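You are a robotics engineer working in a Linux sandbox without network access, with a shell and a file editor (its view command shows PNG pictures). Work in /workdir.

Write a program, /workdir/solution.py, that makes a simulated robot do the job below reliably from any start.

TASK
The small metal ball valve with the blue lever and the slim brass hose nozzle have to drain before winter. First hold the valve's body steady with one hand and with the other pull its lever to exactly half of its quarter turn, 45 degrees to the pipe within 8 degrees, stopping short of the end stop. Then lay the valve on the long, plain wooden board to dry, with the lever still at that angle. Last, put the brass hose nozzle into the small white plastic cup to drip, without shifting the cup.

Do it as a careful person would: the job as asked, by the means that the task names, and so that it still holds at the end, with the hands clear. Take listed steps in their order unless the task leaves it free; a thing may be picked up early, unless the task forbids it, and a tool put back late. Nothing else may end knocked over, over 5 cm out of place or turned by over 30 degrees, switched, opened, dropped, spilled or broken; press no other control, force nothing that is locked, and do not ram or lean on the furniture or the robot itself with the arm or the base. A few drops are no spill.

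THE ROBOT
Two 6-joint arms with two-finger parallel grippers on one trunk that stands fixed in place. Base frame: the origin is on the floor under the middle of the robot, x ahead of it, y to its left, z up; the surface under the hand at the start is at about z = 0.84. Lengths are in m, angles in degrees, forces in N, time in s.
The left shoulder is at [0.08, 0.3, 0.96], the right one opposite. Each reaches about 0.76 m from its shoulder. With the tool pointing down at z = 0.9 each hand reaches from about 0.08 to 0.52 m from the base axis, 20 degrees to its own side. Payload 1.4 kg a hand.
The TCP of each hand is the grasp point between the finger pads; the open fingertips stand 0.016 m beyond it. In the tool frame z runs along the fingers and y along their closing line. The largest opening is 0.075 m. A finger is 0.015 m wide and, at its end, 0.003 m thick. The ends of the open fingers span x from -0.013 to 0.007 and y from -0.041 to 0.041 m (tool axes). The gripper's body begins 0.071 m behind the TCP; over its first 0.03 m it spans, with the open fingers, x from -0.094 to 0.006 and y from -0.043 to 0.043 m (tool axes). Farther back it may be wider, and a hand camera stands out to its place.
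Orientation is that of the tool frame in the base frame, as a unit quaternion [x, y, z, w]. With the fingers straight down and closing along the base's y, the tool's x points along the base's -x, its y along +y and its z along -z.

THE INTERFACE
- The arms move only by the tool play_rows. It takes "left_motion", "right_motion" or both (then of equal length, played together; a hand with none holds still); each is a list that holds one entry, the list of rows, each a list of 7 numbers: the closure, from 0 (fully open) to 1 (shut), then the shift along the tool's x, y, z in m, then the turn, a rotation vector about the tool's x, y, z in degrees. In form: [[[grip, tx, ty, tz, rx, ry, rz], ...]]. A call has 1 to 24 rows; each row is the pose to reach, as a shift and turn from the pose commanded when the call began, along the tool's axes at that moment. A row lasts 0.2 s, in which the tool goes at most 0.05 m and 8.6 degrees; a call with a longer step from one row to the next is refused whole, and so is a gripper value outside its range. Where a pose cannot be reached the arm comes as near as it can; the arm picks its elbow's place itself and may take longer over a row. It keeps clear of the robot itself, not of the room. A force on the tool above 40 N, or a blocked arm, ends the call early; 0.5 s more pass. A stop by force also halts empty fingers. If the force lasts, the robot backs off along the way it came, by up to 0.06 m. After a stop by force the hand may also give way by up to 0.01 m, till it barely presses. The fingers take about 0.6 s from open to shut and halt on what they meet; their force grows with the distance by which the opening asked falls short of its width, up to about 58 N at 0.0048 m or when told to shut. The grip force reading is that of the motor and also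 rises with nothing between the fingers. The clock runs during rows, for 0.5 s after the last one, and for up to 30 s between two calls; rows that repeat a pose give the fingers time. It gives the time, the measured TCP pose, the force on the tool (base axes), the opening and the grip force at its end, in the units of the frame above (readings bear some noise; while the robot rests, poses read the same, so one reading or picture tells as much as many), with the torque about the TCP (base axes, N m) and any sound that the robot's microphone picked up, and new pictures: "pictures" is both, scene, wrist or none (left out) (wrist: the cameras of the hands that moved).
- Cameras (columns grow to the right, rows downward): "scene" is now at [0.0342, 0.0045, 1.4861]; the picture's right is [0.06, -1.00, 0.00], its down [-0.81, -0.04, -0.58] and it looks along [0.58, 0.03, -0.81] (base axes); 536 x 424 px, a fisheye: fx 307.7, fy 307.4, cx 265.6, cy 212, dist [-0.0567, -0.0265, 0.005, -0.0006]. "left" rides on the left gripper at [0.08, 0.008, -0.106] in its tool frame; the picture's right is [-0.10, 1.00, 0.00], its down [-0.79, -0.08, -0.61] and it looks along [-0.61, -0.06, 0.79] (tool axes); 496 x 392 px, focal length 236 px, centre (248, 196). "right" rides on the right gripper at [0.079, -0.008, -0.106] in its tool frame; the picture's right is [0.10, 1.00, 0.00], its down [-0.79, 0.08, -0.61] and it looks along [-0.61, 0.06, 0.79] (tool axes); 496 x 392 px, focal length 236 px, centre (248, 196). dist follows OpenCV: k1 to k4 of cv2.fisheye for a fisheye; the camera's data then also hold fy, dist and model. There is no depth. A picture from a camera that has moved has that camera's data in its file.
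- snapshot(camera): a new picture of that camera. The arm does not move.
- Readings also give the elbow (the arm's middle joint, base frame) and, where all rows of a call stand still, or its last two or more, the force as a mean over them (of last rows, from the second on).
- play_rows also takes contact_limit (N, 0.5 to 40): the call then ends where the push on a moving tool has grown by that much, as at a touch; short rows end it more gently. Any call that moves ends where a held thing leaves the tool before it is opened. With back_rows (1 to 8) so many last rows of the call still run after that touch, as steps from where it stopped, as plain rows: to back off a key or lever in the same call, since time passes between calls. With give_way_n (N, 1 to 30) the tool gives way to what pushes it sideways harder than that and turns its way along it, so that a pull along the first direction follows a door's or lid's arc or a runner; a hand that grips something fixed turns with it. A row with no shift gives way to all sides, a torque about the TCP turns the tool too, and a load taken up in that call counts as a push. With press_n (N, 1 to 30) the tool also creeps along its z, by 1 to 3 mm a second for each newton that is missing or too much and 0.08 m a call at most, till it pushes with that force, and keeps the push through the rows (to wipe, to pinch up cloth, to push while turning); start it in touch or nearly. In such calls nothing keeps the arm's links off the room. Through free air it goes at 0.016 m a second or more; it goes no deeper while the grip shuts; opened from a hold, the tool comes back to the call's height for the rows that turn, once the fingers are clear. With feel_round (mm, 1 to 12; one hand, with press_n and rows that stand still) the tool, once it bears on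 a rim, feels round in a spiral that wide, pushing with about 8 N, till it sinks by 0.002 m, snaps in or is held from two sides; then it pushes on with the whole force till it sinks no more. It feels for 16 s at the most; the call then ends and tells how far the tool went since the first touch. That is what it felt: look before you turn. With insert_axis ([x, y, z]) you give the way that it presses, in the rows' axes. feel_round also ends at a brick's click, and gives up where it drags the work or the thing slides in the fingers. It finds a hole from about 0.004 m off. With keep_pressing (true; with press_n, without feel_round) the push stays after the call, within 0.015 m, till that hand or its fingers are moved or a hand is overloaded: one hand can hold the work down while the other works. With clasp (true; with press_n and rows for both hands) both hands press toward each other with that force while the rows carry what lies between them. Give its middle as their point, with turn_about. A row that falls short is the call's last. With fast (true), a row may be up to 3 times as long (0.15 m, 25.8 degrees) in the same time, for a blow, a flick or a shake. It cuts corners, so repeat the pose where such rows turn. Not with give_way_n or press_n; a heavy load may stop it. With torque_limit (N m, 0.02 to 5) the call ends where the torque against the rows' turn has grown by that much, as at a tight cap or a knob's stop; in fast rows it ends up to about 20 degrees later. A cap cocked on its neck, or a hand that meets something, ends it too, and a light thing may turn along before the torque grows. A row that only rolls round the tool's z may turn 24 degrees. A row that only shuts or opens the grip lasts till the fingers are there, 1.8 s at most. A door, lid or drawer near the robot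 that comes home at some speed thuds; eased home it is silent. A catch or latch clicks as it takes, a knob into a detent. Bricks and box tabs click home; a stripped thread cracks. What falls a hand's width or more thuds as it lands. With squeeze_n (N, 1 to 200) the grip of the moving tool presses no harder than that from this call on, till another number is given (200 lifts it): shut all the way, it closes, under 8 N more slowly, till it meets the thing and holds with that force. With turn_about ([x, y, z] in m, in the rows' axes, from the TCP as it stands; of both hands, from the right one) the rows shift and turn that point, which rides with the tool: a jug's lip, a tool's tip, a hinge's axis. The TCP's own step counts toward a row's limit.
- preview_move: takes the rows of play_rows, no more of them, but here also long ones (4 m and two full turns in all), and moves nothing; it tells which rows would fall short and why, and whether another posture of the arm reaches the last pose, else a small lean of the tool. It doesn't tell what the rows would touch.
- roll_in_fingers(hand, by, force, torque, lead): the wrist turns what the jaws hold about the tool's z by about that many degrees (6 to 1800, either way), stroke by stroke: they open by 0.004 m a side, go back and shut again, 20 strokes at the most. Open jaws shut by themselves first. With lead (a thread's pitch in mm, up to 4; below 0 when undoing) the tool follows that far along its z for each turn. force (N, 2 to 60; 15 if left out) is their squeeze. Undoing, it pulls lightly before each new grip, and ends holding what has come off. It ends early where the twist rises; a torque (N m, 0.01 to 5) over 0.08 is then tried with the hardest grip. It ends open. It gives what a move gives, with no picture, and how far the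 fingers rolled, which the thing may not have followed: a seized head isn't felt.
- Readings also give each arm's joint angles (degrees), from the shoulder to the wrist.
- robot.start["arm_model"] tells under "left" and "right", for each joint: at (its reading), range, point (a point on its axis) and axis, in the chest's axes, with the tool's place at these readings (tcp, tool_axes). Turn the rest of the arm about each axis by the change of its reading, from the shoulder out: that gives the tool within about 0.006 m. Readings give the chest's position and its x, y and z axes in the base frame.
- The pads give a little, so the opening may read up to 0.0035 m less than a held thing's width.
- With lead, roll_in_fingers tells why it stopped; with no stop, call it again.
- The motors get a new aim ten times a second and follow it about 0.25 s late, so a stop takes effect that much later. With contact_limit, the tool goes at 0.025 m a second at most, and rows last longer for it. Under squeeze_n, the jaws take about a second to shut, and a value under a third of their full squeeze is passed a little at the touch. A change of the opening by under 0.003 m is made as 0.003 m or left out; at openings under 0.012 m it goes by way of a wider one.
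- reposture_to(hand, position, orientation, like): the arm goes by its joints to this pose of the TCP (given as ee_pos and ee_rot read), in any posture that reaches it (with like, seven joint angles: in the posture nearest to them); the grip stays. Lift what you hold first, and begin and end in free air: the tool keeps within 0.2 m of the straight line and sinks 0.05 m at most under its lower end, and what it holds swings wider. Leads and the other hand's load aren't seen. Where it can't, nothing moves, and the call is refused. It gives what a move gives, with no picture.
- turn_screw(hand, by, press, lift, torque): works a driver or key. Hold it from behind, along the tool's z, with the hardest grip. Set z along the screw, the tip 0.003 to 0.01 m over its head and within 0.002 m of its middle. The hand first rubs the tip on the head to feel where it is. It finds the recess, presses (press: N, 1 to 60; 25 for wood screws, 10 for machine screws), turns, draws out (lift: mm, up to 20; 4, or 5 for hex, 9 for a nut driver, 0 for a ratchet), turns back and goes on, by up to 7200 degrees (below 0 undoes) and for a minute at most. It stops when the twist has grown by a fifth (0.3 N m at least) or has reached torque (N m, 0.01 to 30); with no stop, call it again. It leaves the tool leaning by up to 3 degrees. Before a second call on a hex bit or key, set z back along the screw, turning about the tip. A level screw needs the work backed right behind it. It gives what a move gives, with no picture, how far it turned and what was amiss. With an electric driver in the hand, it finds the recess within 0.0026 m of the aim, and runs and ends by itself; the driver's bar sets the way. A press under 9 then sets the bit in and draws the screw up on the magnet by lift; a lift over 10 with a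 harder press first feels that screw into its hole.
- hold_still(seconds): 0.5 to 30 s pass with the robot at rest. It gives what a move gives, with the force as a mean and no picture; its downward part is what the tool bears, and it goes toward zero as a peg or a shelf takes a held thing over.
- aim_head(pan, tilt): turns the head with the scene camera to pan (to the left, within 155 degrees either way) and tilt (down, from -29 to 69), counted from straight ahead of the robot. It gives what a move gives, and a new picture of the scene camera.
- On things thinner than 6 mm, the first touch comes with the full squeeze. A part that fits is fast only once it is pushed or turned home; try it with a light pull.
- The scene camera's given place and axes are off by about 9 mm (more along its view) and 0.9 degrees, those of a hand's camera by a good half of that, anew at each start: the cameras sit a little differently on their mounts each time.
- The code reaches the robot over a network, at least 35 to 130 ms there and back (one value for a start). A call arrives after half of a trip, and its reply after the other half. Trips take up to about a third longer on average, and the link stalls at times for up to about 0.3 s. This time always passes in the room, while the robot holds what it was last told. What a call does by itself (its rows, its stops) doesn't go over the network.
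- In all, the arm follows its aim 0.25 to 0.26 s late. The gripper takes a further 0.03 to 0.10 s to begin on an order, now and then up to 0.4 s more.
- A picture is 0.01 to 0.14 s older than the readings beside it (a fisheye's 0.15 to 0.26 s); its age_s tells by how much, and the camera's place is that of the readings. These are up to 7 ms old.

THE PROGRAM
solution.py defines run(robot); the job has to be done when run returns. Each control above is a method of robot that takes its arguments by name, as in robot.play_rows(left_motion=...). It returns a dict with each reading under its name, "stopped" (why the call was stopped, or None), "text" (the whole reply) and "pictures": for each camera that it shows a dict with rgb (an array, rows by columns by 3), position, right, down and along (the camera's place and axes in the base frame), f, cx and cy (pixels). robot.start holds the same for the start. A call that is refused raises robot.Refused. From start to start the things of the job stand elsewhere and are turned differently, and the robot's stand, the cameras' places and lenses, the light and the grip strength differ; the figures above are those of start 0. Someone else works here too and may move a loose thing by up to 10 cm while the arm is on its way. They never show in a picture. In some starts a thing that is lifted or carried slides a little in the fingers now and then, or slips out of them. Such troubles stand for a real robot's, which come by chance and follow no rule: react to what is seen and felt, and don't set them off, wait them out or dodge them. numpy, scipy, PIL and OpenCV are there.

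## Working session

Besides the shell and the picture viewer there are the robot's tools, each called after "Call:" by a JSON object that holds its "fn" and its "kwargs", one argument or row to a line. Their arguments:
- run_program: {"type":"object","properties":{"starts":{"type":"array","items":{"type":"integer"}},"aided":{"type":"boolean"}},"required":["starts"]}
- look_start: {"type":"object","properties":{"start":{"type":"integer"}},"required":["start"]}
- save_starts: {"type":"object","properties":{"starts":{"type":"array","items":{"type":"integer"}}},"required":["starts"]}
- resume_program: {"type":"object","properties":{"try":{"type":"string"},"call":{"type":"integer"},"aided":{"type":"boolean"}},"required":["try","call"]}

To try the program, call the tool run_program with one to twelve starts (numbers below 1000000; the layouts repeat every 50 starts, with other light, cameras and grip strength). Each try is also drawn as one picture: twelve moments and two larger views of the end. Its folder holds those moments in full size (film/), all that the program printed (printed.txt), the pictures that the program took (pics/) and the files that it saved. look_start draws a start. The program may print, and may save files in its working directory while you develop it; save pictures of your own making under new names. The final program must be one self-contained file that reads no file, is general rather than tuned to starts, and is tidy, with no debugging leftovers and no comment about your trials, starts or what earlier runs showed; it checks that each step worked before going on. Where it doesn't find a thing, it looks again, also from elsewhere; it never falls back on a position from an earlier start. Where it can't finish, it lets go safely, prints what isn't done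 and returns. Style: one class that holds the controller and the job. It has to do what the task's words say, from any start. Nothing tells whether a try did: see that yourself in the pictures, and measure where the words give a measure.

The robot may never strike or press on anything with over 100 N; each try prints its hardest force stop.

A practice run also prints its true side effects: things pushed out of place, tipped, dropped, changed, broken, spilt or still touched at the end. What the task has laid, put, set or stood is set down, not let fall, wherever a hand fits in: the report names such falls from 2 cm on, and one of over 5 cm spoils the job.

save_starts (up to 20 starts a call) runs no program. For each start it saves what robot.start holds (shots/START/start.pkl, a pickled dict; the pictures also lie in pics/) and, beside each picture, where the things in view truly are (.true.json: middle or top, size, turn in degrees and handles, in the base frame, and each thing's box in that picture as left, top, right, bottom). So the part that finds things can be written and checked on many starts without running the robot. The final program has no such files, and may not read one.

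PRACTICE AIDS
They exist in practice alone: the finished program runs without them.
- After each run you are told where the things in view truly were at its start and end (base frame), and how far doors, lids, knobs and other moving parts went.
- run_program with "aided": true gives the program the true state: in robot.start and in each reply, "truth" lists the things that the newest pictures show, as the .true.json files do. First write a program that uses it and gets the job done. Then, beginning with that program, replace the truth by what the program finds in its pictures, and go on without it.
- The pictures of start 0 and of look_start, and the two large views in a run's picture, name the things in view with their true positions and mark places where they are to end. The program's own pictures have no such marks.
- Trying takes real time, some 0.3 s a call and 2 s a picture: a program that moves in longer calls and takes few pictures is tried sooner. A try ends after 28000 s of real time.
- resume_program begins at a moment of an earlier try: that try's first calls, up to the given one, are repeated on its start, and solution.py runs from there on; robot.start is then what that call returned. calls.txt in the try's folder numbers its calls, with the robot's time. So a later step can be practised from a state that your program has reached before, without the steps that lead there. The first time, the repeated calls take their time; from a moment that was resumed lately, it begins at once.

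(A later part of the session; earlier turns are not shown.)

```bash
cd /workdir; ls; wc -l src/*; cat src/a_head.py src/d_arm.py
```

```text
dev
pics
runs
shots
solution.py
src
start0
tab.py
truth.py
   79 src/a_head.py
   70 src/b_shapes.py
  205 src/c_vision.py
  101 src/d_arm.py
  867 src/e_job.py
 1322 total
"""Half-close a ball valve, lay it on the board, and stand the hose nozzle in the cup.

Poses are 4 x 4 matrices in metres and angles are degrees; shapes are drawn in millimetres.
Things are found by fitting the outlines of their shapes to the pictures: the head camera
tells roughly where they stand, and the hand cameras guide the last centimetres.
"""
from contextlib import suppress
from functools import lru_cache
from itertools import product
from types import SimpleNamespace

import cv2
import numpy as np
from numpy.linalg import inv, norm
from scipy import ndimage
from scipy.linalg import null_space
from scipy.spatial import ConvexHull
from scipy.spatial.transform import Rotation

TABLE = 0.84
BOARD_TOP = TABLE + 0.02
SIDE = {"left": 1.0, "right": -1.0}


# ---------------------------------------------------------------- poses

def frame(place=(0, 0, 0), axes=np.eye(3)):
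    """Pose from a place and axes; either may be a stack."""
    place, axes = np.asarray(place, float), np.asarray(axes, float)
    pose = np.zeros(np.broadcast_shapes(place.shape[:-1], axes.shape[:-2]) + (4, 4))
    pose[..., :3, :3], pose[..., :3, 3], pose[..., 3, 3] = axes, place, 1
    return pose


def shift(x=0.0, y=0.0, z=0.0):
    return frame(np.stack(np.broadcast_arrays(x, y, z), -1))


def turn(axis, angle):
    vectors = np.asarray(angle, float)[..., None] * np.eye(3)["xyz".index(axis)]
    axes = Rotation.from_rotvec(vectors.reshape(-1, 3), degrees=True).as_matrix()
    return frame(axes=axes.reshape(np.shape(angle) + (3, 3)))


def tool(heading, tilt):
    """Hand with its fingers down, then raised by tilt toward the heading."""
    return turn("z", heading) @ turn("y", 180 - np.asarray(tilt))


def apply(pose, points):
    moved = np.atleast_2d(points) @ np.swapaxes(pose[..., :3, :3], -1, -2) + pose[..., None, :3, 3]
    return moved[..., 0, :] if np.ndim(points) == 1 else moved


def rotation_vector(pose):
    return Rotation.from_matrix(pose[:3, :3]).as_rotvec(degrees=True)


def from_vectors(place, rotation):
    return frame(place, Rotation.from_rotvec(rotation, degrees=True).as_matrix())


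def bearing(vector):
    return np.degrees(np.arctan2(vector[..., 1], vector[..., 0]))


def steepened(hand, most):
    """The hand, turned about its grasp point until its tilt is no more than this."""
    return hand @ turn("y", (np.degrees(np.arccos(-hand[..., 2, 2])) - most).clip(0))


def wrap(angle):
    return (angle + 180) % 360 - 180


def grid(*ranges):
    """All combinations of the values, as one flat array for each range."""
    return [g.ravel() for g in np.meshgrid(*ranges, indexing="ij")]


# ---------------------------------------------------------------- arm and hand

LIMITS = np.array([[-140, 140], [-88, 118], [2, 175], [-88, 88], [-88, 88], [-118, 118]])
UPPER_ARM, FOREARM, WRIST, CRANK = 0.264, 0.2522, 0.074, 13.75
FLANGE = np.array([0.044, 0, 0.1663])
FINGERTIPS = np.array([[0.0049, -0.0396, 0.016], [0.0049, 0.0396, 0.016]])
WIDEST = 0.075


def shoulder(hand):
    return np.array([0.06, 0.3 * SIDE[hand], 0.96])


def joints_for(hand, poses):
    """Joint angles for tool poses, and the reach that is left over."""
    x, z = poses[..., :3, 0], poses[..., :3, 2]
    wrist = apply(poses, -FLANGE) - shoulder(hand)
    azimuth = np.radians(bearing(wrist))
    out = np.stack([np.cos(azimuth), np.sin(azimuth), 0 * azimuth], -1)
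    swing = np.arcsin((z * np.cross([0, 0, 1], out)).sum(-1).clip(-1, 1))
    pitch = np.arctan2((z * out).sum(-1), z[..., 2]) % (2 * np.pi)
    ahead = norm(wrist[..., :2], axis=-1) - 0.02 - WRIST * np.sin(pitch)
    above = wrist[..., 2] - WRIST * np.cos(pitch)
    span = np.hypot(ahead, above)
    bend = np.arccos(((span ** 2 - UPPER_ARM ** 2 - FOREARM ** 2) / (2 * UPPER_ARM * FOREARM)).clip(-1, 1))
    lift = np.arctan2(ahead, above) - np.arctan2(FOREARM * np.sin(bend), UPPER_ARM + FOREARM * np.cos(bend))
    elbow = bend + np.radians(CRANK)
    unrolled = out * np.cos(pitch)[..., None] - np.sin(pitch)[..., None] * [0, 0, 1]
    roll = np.arctan2((x * np.cross(z, unrolled)).sum(-1), (x * unrolled).sum(-1))
    angles = np.stack([azimuth, lift, elbow, pitch - lift - elbow, swing, roll], -1)
    return np.degrees(angles), UPPER_ARM + FOREARM - span


def poses_for(hand, angles):
    azimuth, lift, elbow, nod, swing, roll = angles.T
    return (frame(shoulder(hand)) @ turn("z", azimuth) @ shift(x=0.02) @ turn("y", lift) @ shift(z=UPPER_ARM)
            @ turn("y", elbow - CRANK) @ shift(z=FOREARM) @ turn("y", nod + CRANK) @ shift(z=WRIST)
            @ turn("x", -swing) @ turn("z", roll) @ frame(FLANGE))


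def eased(hand, pose):
    """A pose near this one at which the arm is neither stretched nor at the end of a joint."""
    inward = (shoulder(hand) - apply(pose, -FLANGE)) * [1, 1, 0]
    pose = frame(inward / norm(inward) * 1.2 * max(0, 0.008 - joints_for(hand, pose)[1])) @ pose
    angles = joints_for(hand, pose[None])[0].clip(LIMITS[:, 0] + 7, LIMITS[:, 1] - 7)
    return poses_for(hand, angles)[0]


def hand_parts(opening):
    """Points all over the hand (tool frame): both fingers, the body, the wrist and the camera."""
    finger = np.array([[x, 500 * opening + y, 16 - back]
                       for back in np.linspace(0, 87, 7) for y in (0, 3 + 0.22 * back)
                       for x in np.linspace(-10 - 0.95 * back, 7, 2 + int(back / 20))])
    body = block(np.linspace(-94, 6, 6), np.linspace(-52, 52, 6), (-75, -105))
    wrist = lathe(*((z, 38) for z in range(-250, -120, 30)), sides=10) - [44, 0, 0]
    camera = np.vstack([block((70, 85, 100), (-22, 0, 22), (-128, -97)), block((25, 48), (-10, 10), (-112,))])
    return [part / 1000 for part in (finger, finger * [1, -1, 1], body, wrist, camera)]


def standoff(grasp, back):
    """The hand drawn back from a grasp, and a little up."""
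    return shift(z=0.3 * back) @ grasp @ shift(z=-back)


def distance_to(name, pose, points):
    """Distance of points from a box or cylinder around a thing."""
    model = shape(name)
    half = model["corners"].max(0) - model["middle"]
    x, y, z = np.moveaxis(abs(apply(inv(pose), points) - model["middle"]), -1, 0)
    sides = [np.hypot(x, y) - half[0]] if name in ROUND else [x - half[0], y - half[1]]
    beyond = np.stack([*sides, z - half[2]])
    return norm(beyond.clip(0), axis=0) + beyond.max(0).clip(None, 0)


def strain(room):
    """Cost that is 0 with a full margin (room 1) and grows steeply as the margin runs out."""
    return (1 - room).clip(0) ** 2 + 10 * (0.15 - room).clip(0)


def camera_offset(picture, camera):
    """How far a hand's camera sits from its given place, judged by the dark tips of the open fingers.

    None where they do not stand out against a bright ground.
    """
    across = []
    for u, v in project(picture, apply(inv(camera), FINGERTIPS)).round().astype(int):
        patch = picture["lab"][v - 22:v + 45, u - 40:u + 41, 0]
        ground = np.median(patch[:10])
        patch = cv2.resize(patch, None, fx=4, fy=4, interpolation=cv2.INTER_CUBIC)
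        dark, _ = ndimage.label(patch < ground / 2 + 7.5)
        rows, columns = np.nonzero(dark == np.bincount(dark[-8:].ravel(), minlength=2)[1:].argmax() + 1)
        if ground < 55 or not len(rows) or rows.min() < 8:
            return None
        apex = columns[rows < rows.min() + 8].mean() + 0.5
        right, down = apex / 4 + u - 40 - picture["cx"], rows.min() / 4 + v - 22 - picture["cy"]
        ray = camera[:3, :3] @ [right, down, picture["f"]]
        across.append(np.eye(3) - np.outer(ray, ray) / (ray @ ray))
    place = np.linalg.solve(sum(across), sum(a @ tip for a, tip in zip(across, FINGERTIPS)))
    offset = place - camera[:3, 3]
    return offset if norm(offset) < 0.02 and norm(across[0] @ (FINGERTIPS[0] - place)) < 0.0015 else None
```

```bash
cd /workdir; sed -n 1,420p src/e_job.py
```

```text
# ---------------------------------------------------------------- the job

LEVER_GOAL = 45
PINCH = shift(0.032, 0, 0.06) @ tool(0, -64)       # the hand on the lever, in the lever's frame
SWEEP = np.array([*turn("z", (10, -25, -63)) @ PINCH, *turn("z", (0, -LEVER_GOAL)) @ PINCH @ shift(z=-0.065)])
SURE = {"valve": 0.36, "board": 0.42, "nozzle": 0.32, "cup": 0.46}
DETOUR = 3.0                                       # cost of setting a thing down to take it anew
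HOPELESS = 30.0


class Job:
    """Controller and job. A step that goes wrong raises RuntimeError and is tried again."""

    def __init__(self, robot):
        self.robot, self.reading = robot, robot.start
        self.closure = dict.fromkeys(SIDE, 0.0)
        self.mount = {hand: inv(self.pose(hand)) @ camera_pose(robot.start["pictures"][hand]) for hand in SIDE}
        self.mount_error = dict.fromkeys(SIDE, np.zeros(3))
        self.head_error = np.zeros(3)                  # how far the head camera misplaces things
        self.first_overview = self.overview = None     # the head camera's pictures of the table
        self.things = {}                               # name -> pose of what stands free
        self.load = None                               # the grasp by which a thing is held
        self.failed_grasps = []
        self.false_leads = {name: [] for name in SURE}
        self.entry_costs = {}
        self.detour = DETOUR
        self.lever = 0

    # ------------------------------------------------------------ moving

    def pose(self, hand):
        axes = Rotation.from_quat(self.reading[hand + "_ee_rot"]).as_matrix()
        return frame(self.reading[hand + "_ee_pos"], axes)

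    def width(self, hand):
        return self.reading[hand + "_gripper_width"]

    def holds(self, hand):
        return self.load is not None and self.load.hand == hand

    def gap(self, hand, goal):
        """How far the hand is from a pose; 3 degrees count as a centimetre."""
        miss = inv(self.pose(hand)) @ goal
        return max(norm(miss[:3, 3]), norm(rotation_vector(miss)) / 300)

    def note(self, reading):
        self.reading = reading
        if self.load and self.width(self.load.hand) < self.load.width - 0.005:
            raise RuntimeError(f"the {self.load.name} slipped")
        if reading["stopped"]:
            raise RuntimeError(f"a move was stopped: {reading['stopped']}")

    def play(self, hand, path, **options):
        """Plays one row for each pose. Rows count from the measured pose, which makes up for the sag."""
        origin = self.pose(hand)
        for first in range(0, len(path), 24):
            steps = inv(origin) @ path[first:first + 24]
            rows = [[self.closure[hand], *step[:3, 3].tolist(), *rotation_vector(step).tolist()] for step in steps]
            self.note(self.robot.play_rows(**{hand + "_motion": [rows]}, **options))
            origin = origin @ steps[-1]
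            if "out of reach" in self.reading["text"] or self.gap(hand, origin) > 0.04:
                return

    def reposture(self, hand, goal):
        """Goes to a near pose by the joints, into the posture that the plans reckon with."""
        azimuth, lift, elbow, nod, swing, roll = joints_for(hand, goal)[0].tolist()
        side = SIDE[hand]
        self.note(self.robot.reposture_to(hand=hand, position=goal[:3, 3].tolist(),
                                          orientation=Rotation.from_matrix(goal[:3, :3]).as_quat().tolist(),
                                          like=[-side * azimuth, lift, 0, elbow, nod, 90 + side * swing, -side * roll]))

    def glide(self, hand, goal, step=0.015):
        """Moves in a straight line, more slowly where the joints have far to go."""
        start = self.pose(hand)
        change = inv(start) @ goal
        place, rotation = change[:3, 3], rotation_vector(change)
        swing = np.ptp(joints_for(hand, np.array([start, goal]))[0][:, :3], axis=0).max()
        count = int(max(norm(place) / step, norm(rotation) / 5, swing / 3)) + 1
        self.play(hand, np.array([start @ from_vectors(place * k, rotation * k)
                                  for k in np.arange(1, count + 1) / count]))

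    def settle(self, hand, goal, within=0.002):
        """Glides to a pose and works off what the joints' friction leaves over, asking less as it goes on."""
        for leniency in (1, 1, 1, 1.3, 1.7, 2, 2.5, 3):
            miss = inv(self.pose(hand)) @ goal
            square = norm(rotation_vector(miss)) < 2.5 * leniency
            if square and norm(miss[:3, 3]) < within * leniency:
                return
            self.glide(hand, self.pose(hand) @ frame(miss[:3, 3]) if square else goal)

    def route(self, hand, goal):
        """Poses on the way to a goal, by the joints, over the lowest arch that keeps clear of everything."""
        start, routes = self.pose(hand), []
        for rise in (0, 0.03, 0.06, 0.1, 0.14):
            top = min(start[2, 3], goal[2, 3]) + rise
            corners = [eased(hand, shift(z=top - end[2, 3]) @ end) for end in (start, goal) if top > end[2, 3] + 0.01]
            angles = joints_for(hand, np.array([start, *corners, goal]))[0]
            path = poses_for(hand, np.vstack([np.linspace(a, b, 80) for a, b in zip(angles, angles[1:])]))
            gone = norm(path[::4, :3, 3] - start[:3, 3], axis=1)
            left = norm(path[::4, :3, 3] - goal[:3, 3], axis=1)
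            gaps = self.clearance(hand, path[::4], self.width(hand))
            wanted = np.minimum(gaps[0] + gone / 2, gaps[-1] + left / 2).clip(None, 0.035)
            routes.append(((wanted - gaps).max() + rise / 20, path))
        path = min(routes, key=lambda route: route[0])[1]
        steps = inv(path[:-1]) @ path[1:]
        turns = np.degrees(Rotation.from_matrix(steps[:, :3, :3]).magnitude())
        pace = 0.022 if self.holds(hand) else 0.032
        rows = np.r_[0, np.cumsum(np.maximum(norm(steps[:, :3, 3], axis=1) / pace, turns / 5.5))]
        shares = np.linspace(0, 1, int(rows[-1] * 1.1) + 4)[1:]
        shares -= np.sin(2 * np.pi * shares) / 25
        return path[np.interp(shares * rows[-1], rows, np.arange(len(path))).round().astype(int)]

    def travel(self, hand, goal):
        """Goes to a pose; where the arm cannot follow the route, it takes a new posture and goes on."""
        for _ in range(3):
            self.play(hand, self.route(hand, goal))
            if self.gap(hand, goal) > 0.03:
                self.reposture(hand, eased(hand, shift(z=0.01) @ self.pose(hand)))
            if self.gap(hand, goal) < 0.03:
                return
        raise RuntimeError(f"the {hand} arm does not get where it should")

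    def grip(self, hand, opening, **options):
        self.closure[hand] = float(np.clip(1 - opening / WIDEST, 0, 1))
        with suppress(RuntimeError):  # the next move tells if anything is amiss
            self.play(hand, np.array([self.pose(hand)] * 4), **options)

    def park(self, hand):
        """Takes the hand out of the head camera's view; a load stays above the place it came from."""
        home = shift(0.33, 0.36 * SIDE[hand], 1.03) @ tool(0, 10)
        if self.holds(hand):
            home = eased(hand, shift(z=0.08) @ self.load.origin)
        if self.gap(hand, home) > 0.03:
            self.travel(hand, home)

    def lower(self, goal):
        """Lowers the load to about the hand's goal, until something bears it.

        The joints' friction also halts the hand, so the higher it halts, the longer it is pushed on.
        """
        hand, lag = self.load.hand, 0.0
        height = self.pose(hand)[2, 3] - goal[2, 3]
        while lag < min(0.005 + 1.5 * max(0, height + 0.003), 0.045):
            if height < -0.035:
                raise RuntimeError(f"nothing is there to bear the {self.load.name}")
            step = max(0.005, height / 2)
            self.glide(hand, frame(goal[:3, 3] + [0, 0, height - step], self.pose(hand)[:3, :3]), step=0.004)
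            sunk = height - (self.pose(hand)[2, 3] - goal[2, 3])
            height, lag = height - sunk, lag + step - sunk if sunk < 0.6 * step else 0.0
        if height > 0.018:
            raise RuntimeError(f"the {self.load.name} does not come down")

    # ------------------------------------------------------------ seeing

    def model(self, name):
        return shape(name, self.lever if name == "valve" else 0)

    def middle(self, name, pose):
        return apply(pose, self.model(name)["middle"])

    def look(self, camera, subject=None):
        """A new picture, with the hands blanked out, and their load unless it is the subject."""
        picture = prepare(self.robot.snapshot(camera=camera)["pictures"][camera])
        if camera in SIDE:
            picture["tool"] = picture["pose"] @ inv(self.mount[camera])
            picture["pose"] = picture["tool"] @ frame(self.mount_error[camera]) @ self.mount[camera]
            front = np.array([[7, 0, 15], [7, 2, 15], [7, 0, -70], [7, 30, -70]]) / 1000
            front[:, 1] += self.width(camera) / 2
            covers = [apply(picture["tool"], front * [1, side, 1]) for side in (-1, 1)]
        else:
            picture["pose"][:3, 3] -= self.head_error
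            covers = [apply(self.pose(hand), part) for hand in SIDE for part in hand_parts(self.width(hand))]
        if self.load and self.load.name != subject:
            covers.append(apply(self.pose(self.load.hand) @ self.load.hold, self.model(self.load.name)["corners"]))
        for cover in covers:
            pixels = project(picture, apply(inv(picture["pose"]), cover)).round().astype(np.int32)
            cv2.fillConvexPoly(picture["free"], cv2.convexHull(pixels), 0)
        return picture

    def calibrate(self):
        """Finds each hand camera's true place from where it sees the fingertips, in two pictures that agree."""
        for hand, side in SIDE.items():
            offsets, self.closure[hand] = [], 0.0
            for y, heading, tilt in ((0.22, 20, 10), (0.17, 25, 12), (0.25, 0, 15), (0.12, 30, 15), (0.2, 0, 35)):
                self.travel(hand, shift(0.4, y * side, 1.01) @ tool(-heading * side, tilt))
                offset = camera_offset(self.look(hand), self.mount[hand])
                if offset is None:
                    continue
                offsets.append(offset)
                agreeing = [other for other in offsets if norm(other - offset) < 0.0015]
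                self.mount_error[hand] = np.median(agreeing if len(agreeing) > 1 else offsets, axis=0)
                if len(agreeing) > 1:
                    break
            self.park(hand)

    def support(self, name, x, y):
        """Height of what bears a thing at this place."""
        if name not in ("valve", "nozzle") or "board" not in self.things:
            return TABLE + 0 * x
        inside = distance_to("board", self.things["board"], shift(x, y, TABLE + 0.01)[..., :3, 3]) < 0
        return np.where(inside, BOARD_TOP, TABLE)

    def rests(self, name, upset=False):
        """The ways in which a thing may rest at the origin: upright, or upset."""
        if upset:
            return [turn("z", yaw) @ way for way in fallen(name, self.lever) for yaw in range(0, 360, 15)]
        return list(turn("z", {"valve": range(0, 360, 15), "board": range(0, 180, 6)}.get(name, [0])))

    def grounded(self, name, seen):
        """The pose at rest that comes nearest to one that was seen."""
        way = max([np.eye(4), *fallen(name, self.lever)], key=lambda way: way[2, :3] @ seen[2, :3])
        axis = 2 if name == "nozzle" and way[2, 2] < 0.5 else 0
        pose = turn("z", bearing(seen[:3, axis])) @ way
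        place = self.middle(name, seen)
        return shift(*(place - self.middle(name, pose))[:2], self.support(name, *place[:2])) @ pose

    def overviews(self):
        """Pictures of the table from the head, aimed straight ahead and then elsewhere."""
        for hand in SIDE:
            self.park(hand)
        self.note(self.robot.aim_head(pan=0, tilt=42))
        self.overview = self.look("scene")
        self.first_overview = self.first_overview or self.overview
        yield self.overview
        for side in SIDE.values():
            self.note(self.robot.aim_head(pan=14 * side, tilt=36 - 6 * side))
            yield self.look("scene")

    def spot(self, picture, name):
        """Best match and pose of a thing anywhere in a picture of the head's."""
        model, leads, known = self.model(name), self.false_leads[name], self.things.get(name)
        score, pose = search_table(discounted(picture, name, leads), model, self.rests(name), self.support)
        rival, other = 0.0, None
        if name in ("board", "cup"):
            if known is not None:  # they do not get far
                rival, other = search(picture, model, known @ turn("z", range(-30, 31, 6)), 0.1, FLAT)
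                rival *= 1.3
        elif picture is self.overview and score < 1.3 * SURE[name]:  # what is upset shows as a change
            altered = discounted(only_changes(picture, self.first_overview), name, leads)
            rival, other = search_table(altered, model, self.rests(name, upset=True), self.support)
            rival *= 0.9
        return (rival, other) if rival > score else (score, pose)

    def inspect(self, name, former):
        """Whether a hand's camera finds a thing: where the head saw it, where it was, or behind the cup."""
        places = [self.middle(name, pose) for pose in (self.things[name], former) if pose is not None]
        if name in ("valve", "nozzle") and "cup" in self.things:
            places.append(self.things["cup"][:3, 3] * [1.1, 1.1, 1] + [0, 0, 0.015])
        places = [place for k, place in enumerate(places) if all(norm(place - other) > 0.04 for other in places[:k])]
        best = 0.35
        for views in zip(*(self.choose_views(name, place) for place in places)):
            for place, (hand, pose) in zip(places, views):
                self.closure[hand] = 0.0
                self.travel(hand, pose)
                score, seen = self.seek(self.look(hand), name, place, 0.065)
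                self.park(hand)
                if score > best:
                    best, self.things[name] = score, self.grounded(name, seen)
                if score > 0.44:
                    return True
        if best == 0.35:
            self.false_leads[name].append(places[0])
        return best > 0.35

    def survey(self, *names):
        """Finds things on the table. What the head is not sure of, or sees upset, a hand looks at."""
        self.entry_costs.clear()
        former = dict(self.things)
        belief = {name: 0.0 for name in names if not self.load or name != self.load.name}
        for picture in self.overviews():
            for name in [name for name in belief if belief[name] < SURE[name]]:
                score, pose = self.spot(picture, name)
                if score >= belief[name]:
                    belief[name], self.things[name] = score, self.grounded(name, pose)
            if all(belief[name] >= SURE[name] for name in belief):
                break
        for name in belief:
            doubtful = belief[name] < SURE[name] or self.things[name][2, 2] < 0.5 or self.false_leads[name]
            if doubtful and name != "board" and not self.load and self.inspect(name, former.get(name)):
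                self.false_leads[name].clear()
            elif belief[name] < 0.6 * SURE[name]:
                raise RuntimeError(f"the {name} is not in sight")

    def fit(self, picture, name, guesses, reach, spread=LOOSE):
        """Best match and pose of a thing near a guess, or near any of several."""
        guesses = np.reshape(guesses, (-1, 4, 4))
        ray = self.middle(name, guesses[0]) - picture["pose"][:3, 3]
        depth = min(0.7 * reach, 0.025) / norm(ray)
        depths = np.linspace(-depth, depth, 2 * int(10 * depth) + 3)[:, None] * ray
        guesses = (frame(depths)[:, None] @ guesses).reshape(-1, 4, 4)
        return search(picture, self.model(name), guesses, reach, spread, min(5 + len(guesses) // 5, 20), ray)

    def sight(self, picture, name, guesses, reach=0.015, spread=LOOSE, least=0.28):
        """Pose of a thing that has to show near a guess."""
        score, pose = self.fit(picture, name, guesses, reach, spread)
        if score < least:
            raise RuntimeError(f"the {name} is not where it was")
        return pose

    def seek(self, picture, name, place, reach):
        """Best match and pose of a thing that rests in any way near a place."""
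        x, y = place[:2]
        places = shift(x, y, self.support(name, x, y) + np.array([-0.014, 0, 0.014]))
        rests = places[:, None] @ (self.rests(name) + self.rests(name, upset=True))
        return search(picture, self.model(name), rests.reshape(-1, 4, 4), reach, (0.01, 0.01, 0.008, 4, 4, 8), 20)

    def find(self, hand, name):
        """Pose of a thing near its known place, from a hand's camera. It may rest otherwise than thought."""
        picture, known = self.look(hand), self.things[name]
        score, pose = self.fit(picture, name, known, 0.055)
        if score < 0.55:
            rival, other = self.seek(picture, name, self.middle(name, known), 0.04)
            if 0.9 * rival > score:
                score, pose = rival, other
        if score < 0.35:
            self.false_leads[name].append(self.middle(name, known))
            raise RuntimeError(f"the {name} is not where it was")
        self.false_leads[name].clear()
        return pose

    def relocate(self, name, seen):
        """Puts a thing's place right. A small correction goes for all that the head camera has placed."""
        pose = self.grounded(name, seen)
        change = (self.middle(name, pose) - self.middle(name, self.things[name])) * [1, 1, 0]
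        if norm(self.head_error - change) < 0.035 and pose[2, :3] @ self.things[name][2, :3] > 0.9:
            self.head_error = self.head_error - change
            self.things = {other: frame(change) @ place for other, place in self.things.items()}
        self.things[name] = pose

    def sight_cup(self, cup, reach):
        """Match and pose of the cup near a guess, from the camera of the hand that holds the nozzle."""
        score, seen = self.fit(self.look(self.load.hand), "cup", cup, reach, (0.01, 0.01, 0.01, 3, 3, 1))
        return score, frame(apply(seen, [0, 0, 0.06])) @ shift(z=-0.06)

    def find_cup(self):
        """Pose of the cup from the hand that holds the nozzle: one clear sight, or two faint ones that agree."""
        sights = []
        for view in self.choose_cup_views():
            self.travel(self.load.hand, eased(self.load.hand, view))
            score, seen = self.sight_cup(self.things["cup"], 0.06)
            if score > 0.42 or (score > 0.25 and any(norm(seen - other) < 0.018 for other in sights)):
                return seen
            sights.append(seen)
        raise RuntimeError("the cup is not where it was")

    def confirm_cup(self):
        """Makes sure with the head camera that nobody has moved the cup."""
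        score, pose = self.spot(self.look("scene"), "cup")
        if score > SURE["cup"] and norm((pose - self.things["cup"])[:2, 3]) > 0.025:
            raise RuntimeError("the cup is not where it was")

    def nozzle_in_cup(self):
        """Whether the head camera sees brass in the cup's mouth."""
        self.survey("cup")
        picture = self.overview
        mouth = np.vstack([lathe((66, radius)) for radius in range(4, 28, 3)]) / 1000
        pixels = project(picture, apply(inv(picture["pose"]) @ self.things["cup"], mouth))
        return (sample(picture["colour"]["nozzle"], pixels) > 0.3).mean() > 0.06

    # ------------------------------------------------------------ planning

    def clearance(self, hand, poses, opening, skip=()):
        """Least distance, at each pose, of the hand and its load from the table and the things."""
        cloud = np.vstack(hand_parts(opening))
        if self.holds(hand):
            cloud = np.vstack([cloud, apply(self.load.hold, self.model(self.load.name)["points"][::25])])
        points = apply(poses, cloud)
        heights = points[..., 2] - TABLE
        if skip:  # the fingers have to come near the table to take or leave a thing
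            heights = heights + 0.02 * (norm(cloud, axis=1) < 0.085)
        gaps = [distance_to(name, pose, points) for name, pose in self.things.items() if name not in skip]
        return np.minimum.reduce([heights, *gaps]).min(-1)

    def burden(self, hand, moves, opening, skip=(), skew=np.eye(4)):
        """Cost of each sequence of poses, by how near it comes to the arm's limits and to things.

        The skew takes true poses to those that the arm has to be asked for.
        """
        angles, spare = joints_for(hand, skew @ moves)
        room = np.minimum(angles - LIMITS[:, 0], LIMITS[:, 1] - angles)
        room[..., 3::2] *= np.cos(np.radians(angles[..., 4:5])).clip(0.4)  # a swung wrist needs more of these
        cost = strain(room.min((-2, -1)) / 13) + strain(spare.min(-1) / 0.02 - 0.15)
        usable = cost < 8
        if usable.any():
            cost[usable] += 2 * strain(self.clearance(hand, moves[usable], opening, skip).min(-1) / 0.025)
        return np.where(usable, cost, cost + HOPELESS)

    def blockage(self, name, eyes, place):
        """Cost of each viewpoint, by how near other things stand to its line of sight to a place."""
        rays = place + np.linspace(0.15, 0.7, 8)[:, None] * (eyes - place)[:, None]
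        return sum(strain(distance_to(other, pose, rays).min(-1) / 0.03)
                   for other, pose in self.things.items() if other not in (name, "board"))

    def choose_views(self, name, place):
        """Two hands and poses for seeing a place from above, past the other things and from different sides."""
        side, slant, roll = grid(range(0, 360, 20), (20, 35, 50), range(0, 360, 30))
        cameras = frame(place) @ tool(side, slant) @ turn("z", roll) @ shift(0, 0.05, -0.24)
        poses = np.array([cameras @ inv(self.mount[hand]) for hand in SIDE])
        cost = np.array([self.burden(hand, each[:, None], WIDEST) for hand, each in zip(SIDE, poses)])
        cost += self.blockage(name, cameras[:, :3, 3], place) + slant / 50 + abs(wrap(roll - 90)) / 300
        for _ in range(2):
            by, k = np.unravel_index(cost.argmin(), cost.shape)
            yield list(SIDE)[by], poses[by, k]
            cost += 2 * (norm((cameras - cameras[k])[:, :3, 3], axis=1) < 0.12)

    def choose_cup_views(self):
        """Poses near the entry from which the loaded hand sees the whole cup, on either side of the nozzle."""
        hand, cup, views = self.load.hand, self.things["cup"][:3, 3], []
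        above = self.choose_entry(hand, self.load.hold)[1]
        for aside in (-0.055, 0.055):
            back, tilt = grid(np.arange(0.03, 0.15, 0.015), (30, 36, 42, 48))
            places = cup + apply(turn("z", bearing(above[:3, 2])) @ shift(-back, aside), [0, 0, 0.015])
            poses = frame(places) @ steepened(above, tilt)
            foot = apply(inv(poses @ self.mount[hand]), cup)
            cost = self.burden(hand, poses[:, None], 0.02) + strain((foot[:, 1] / foot[:, 2] + 0.8) / 0.25) + 5 * back
            views.append((cost.min(), poses[cost.argmin()]))
        return [pose for _, pose in sorted(views, key=lambda view: view[0])]
```

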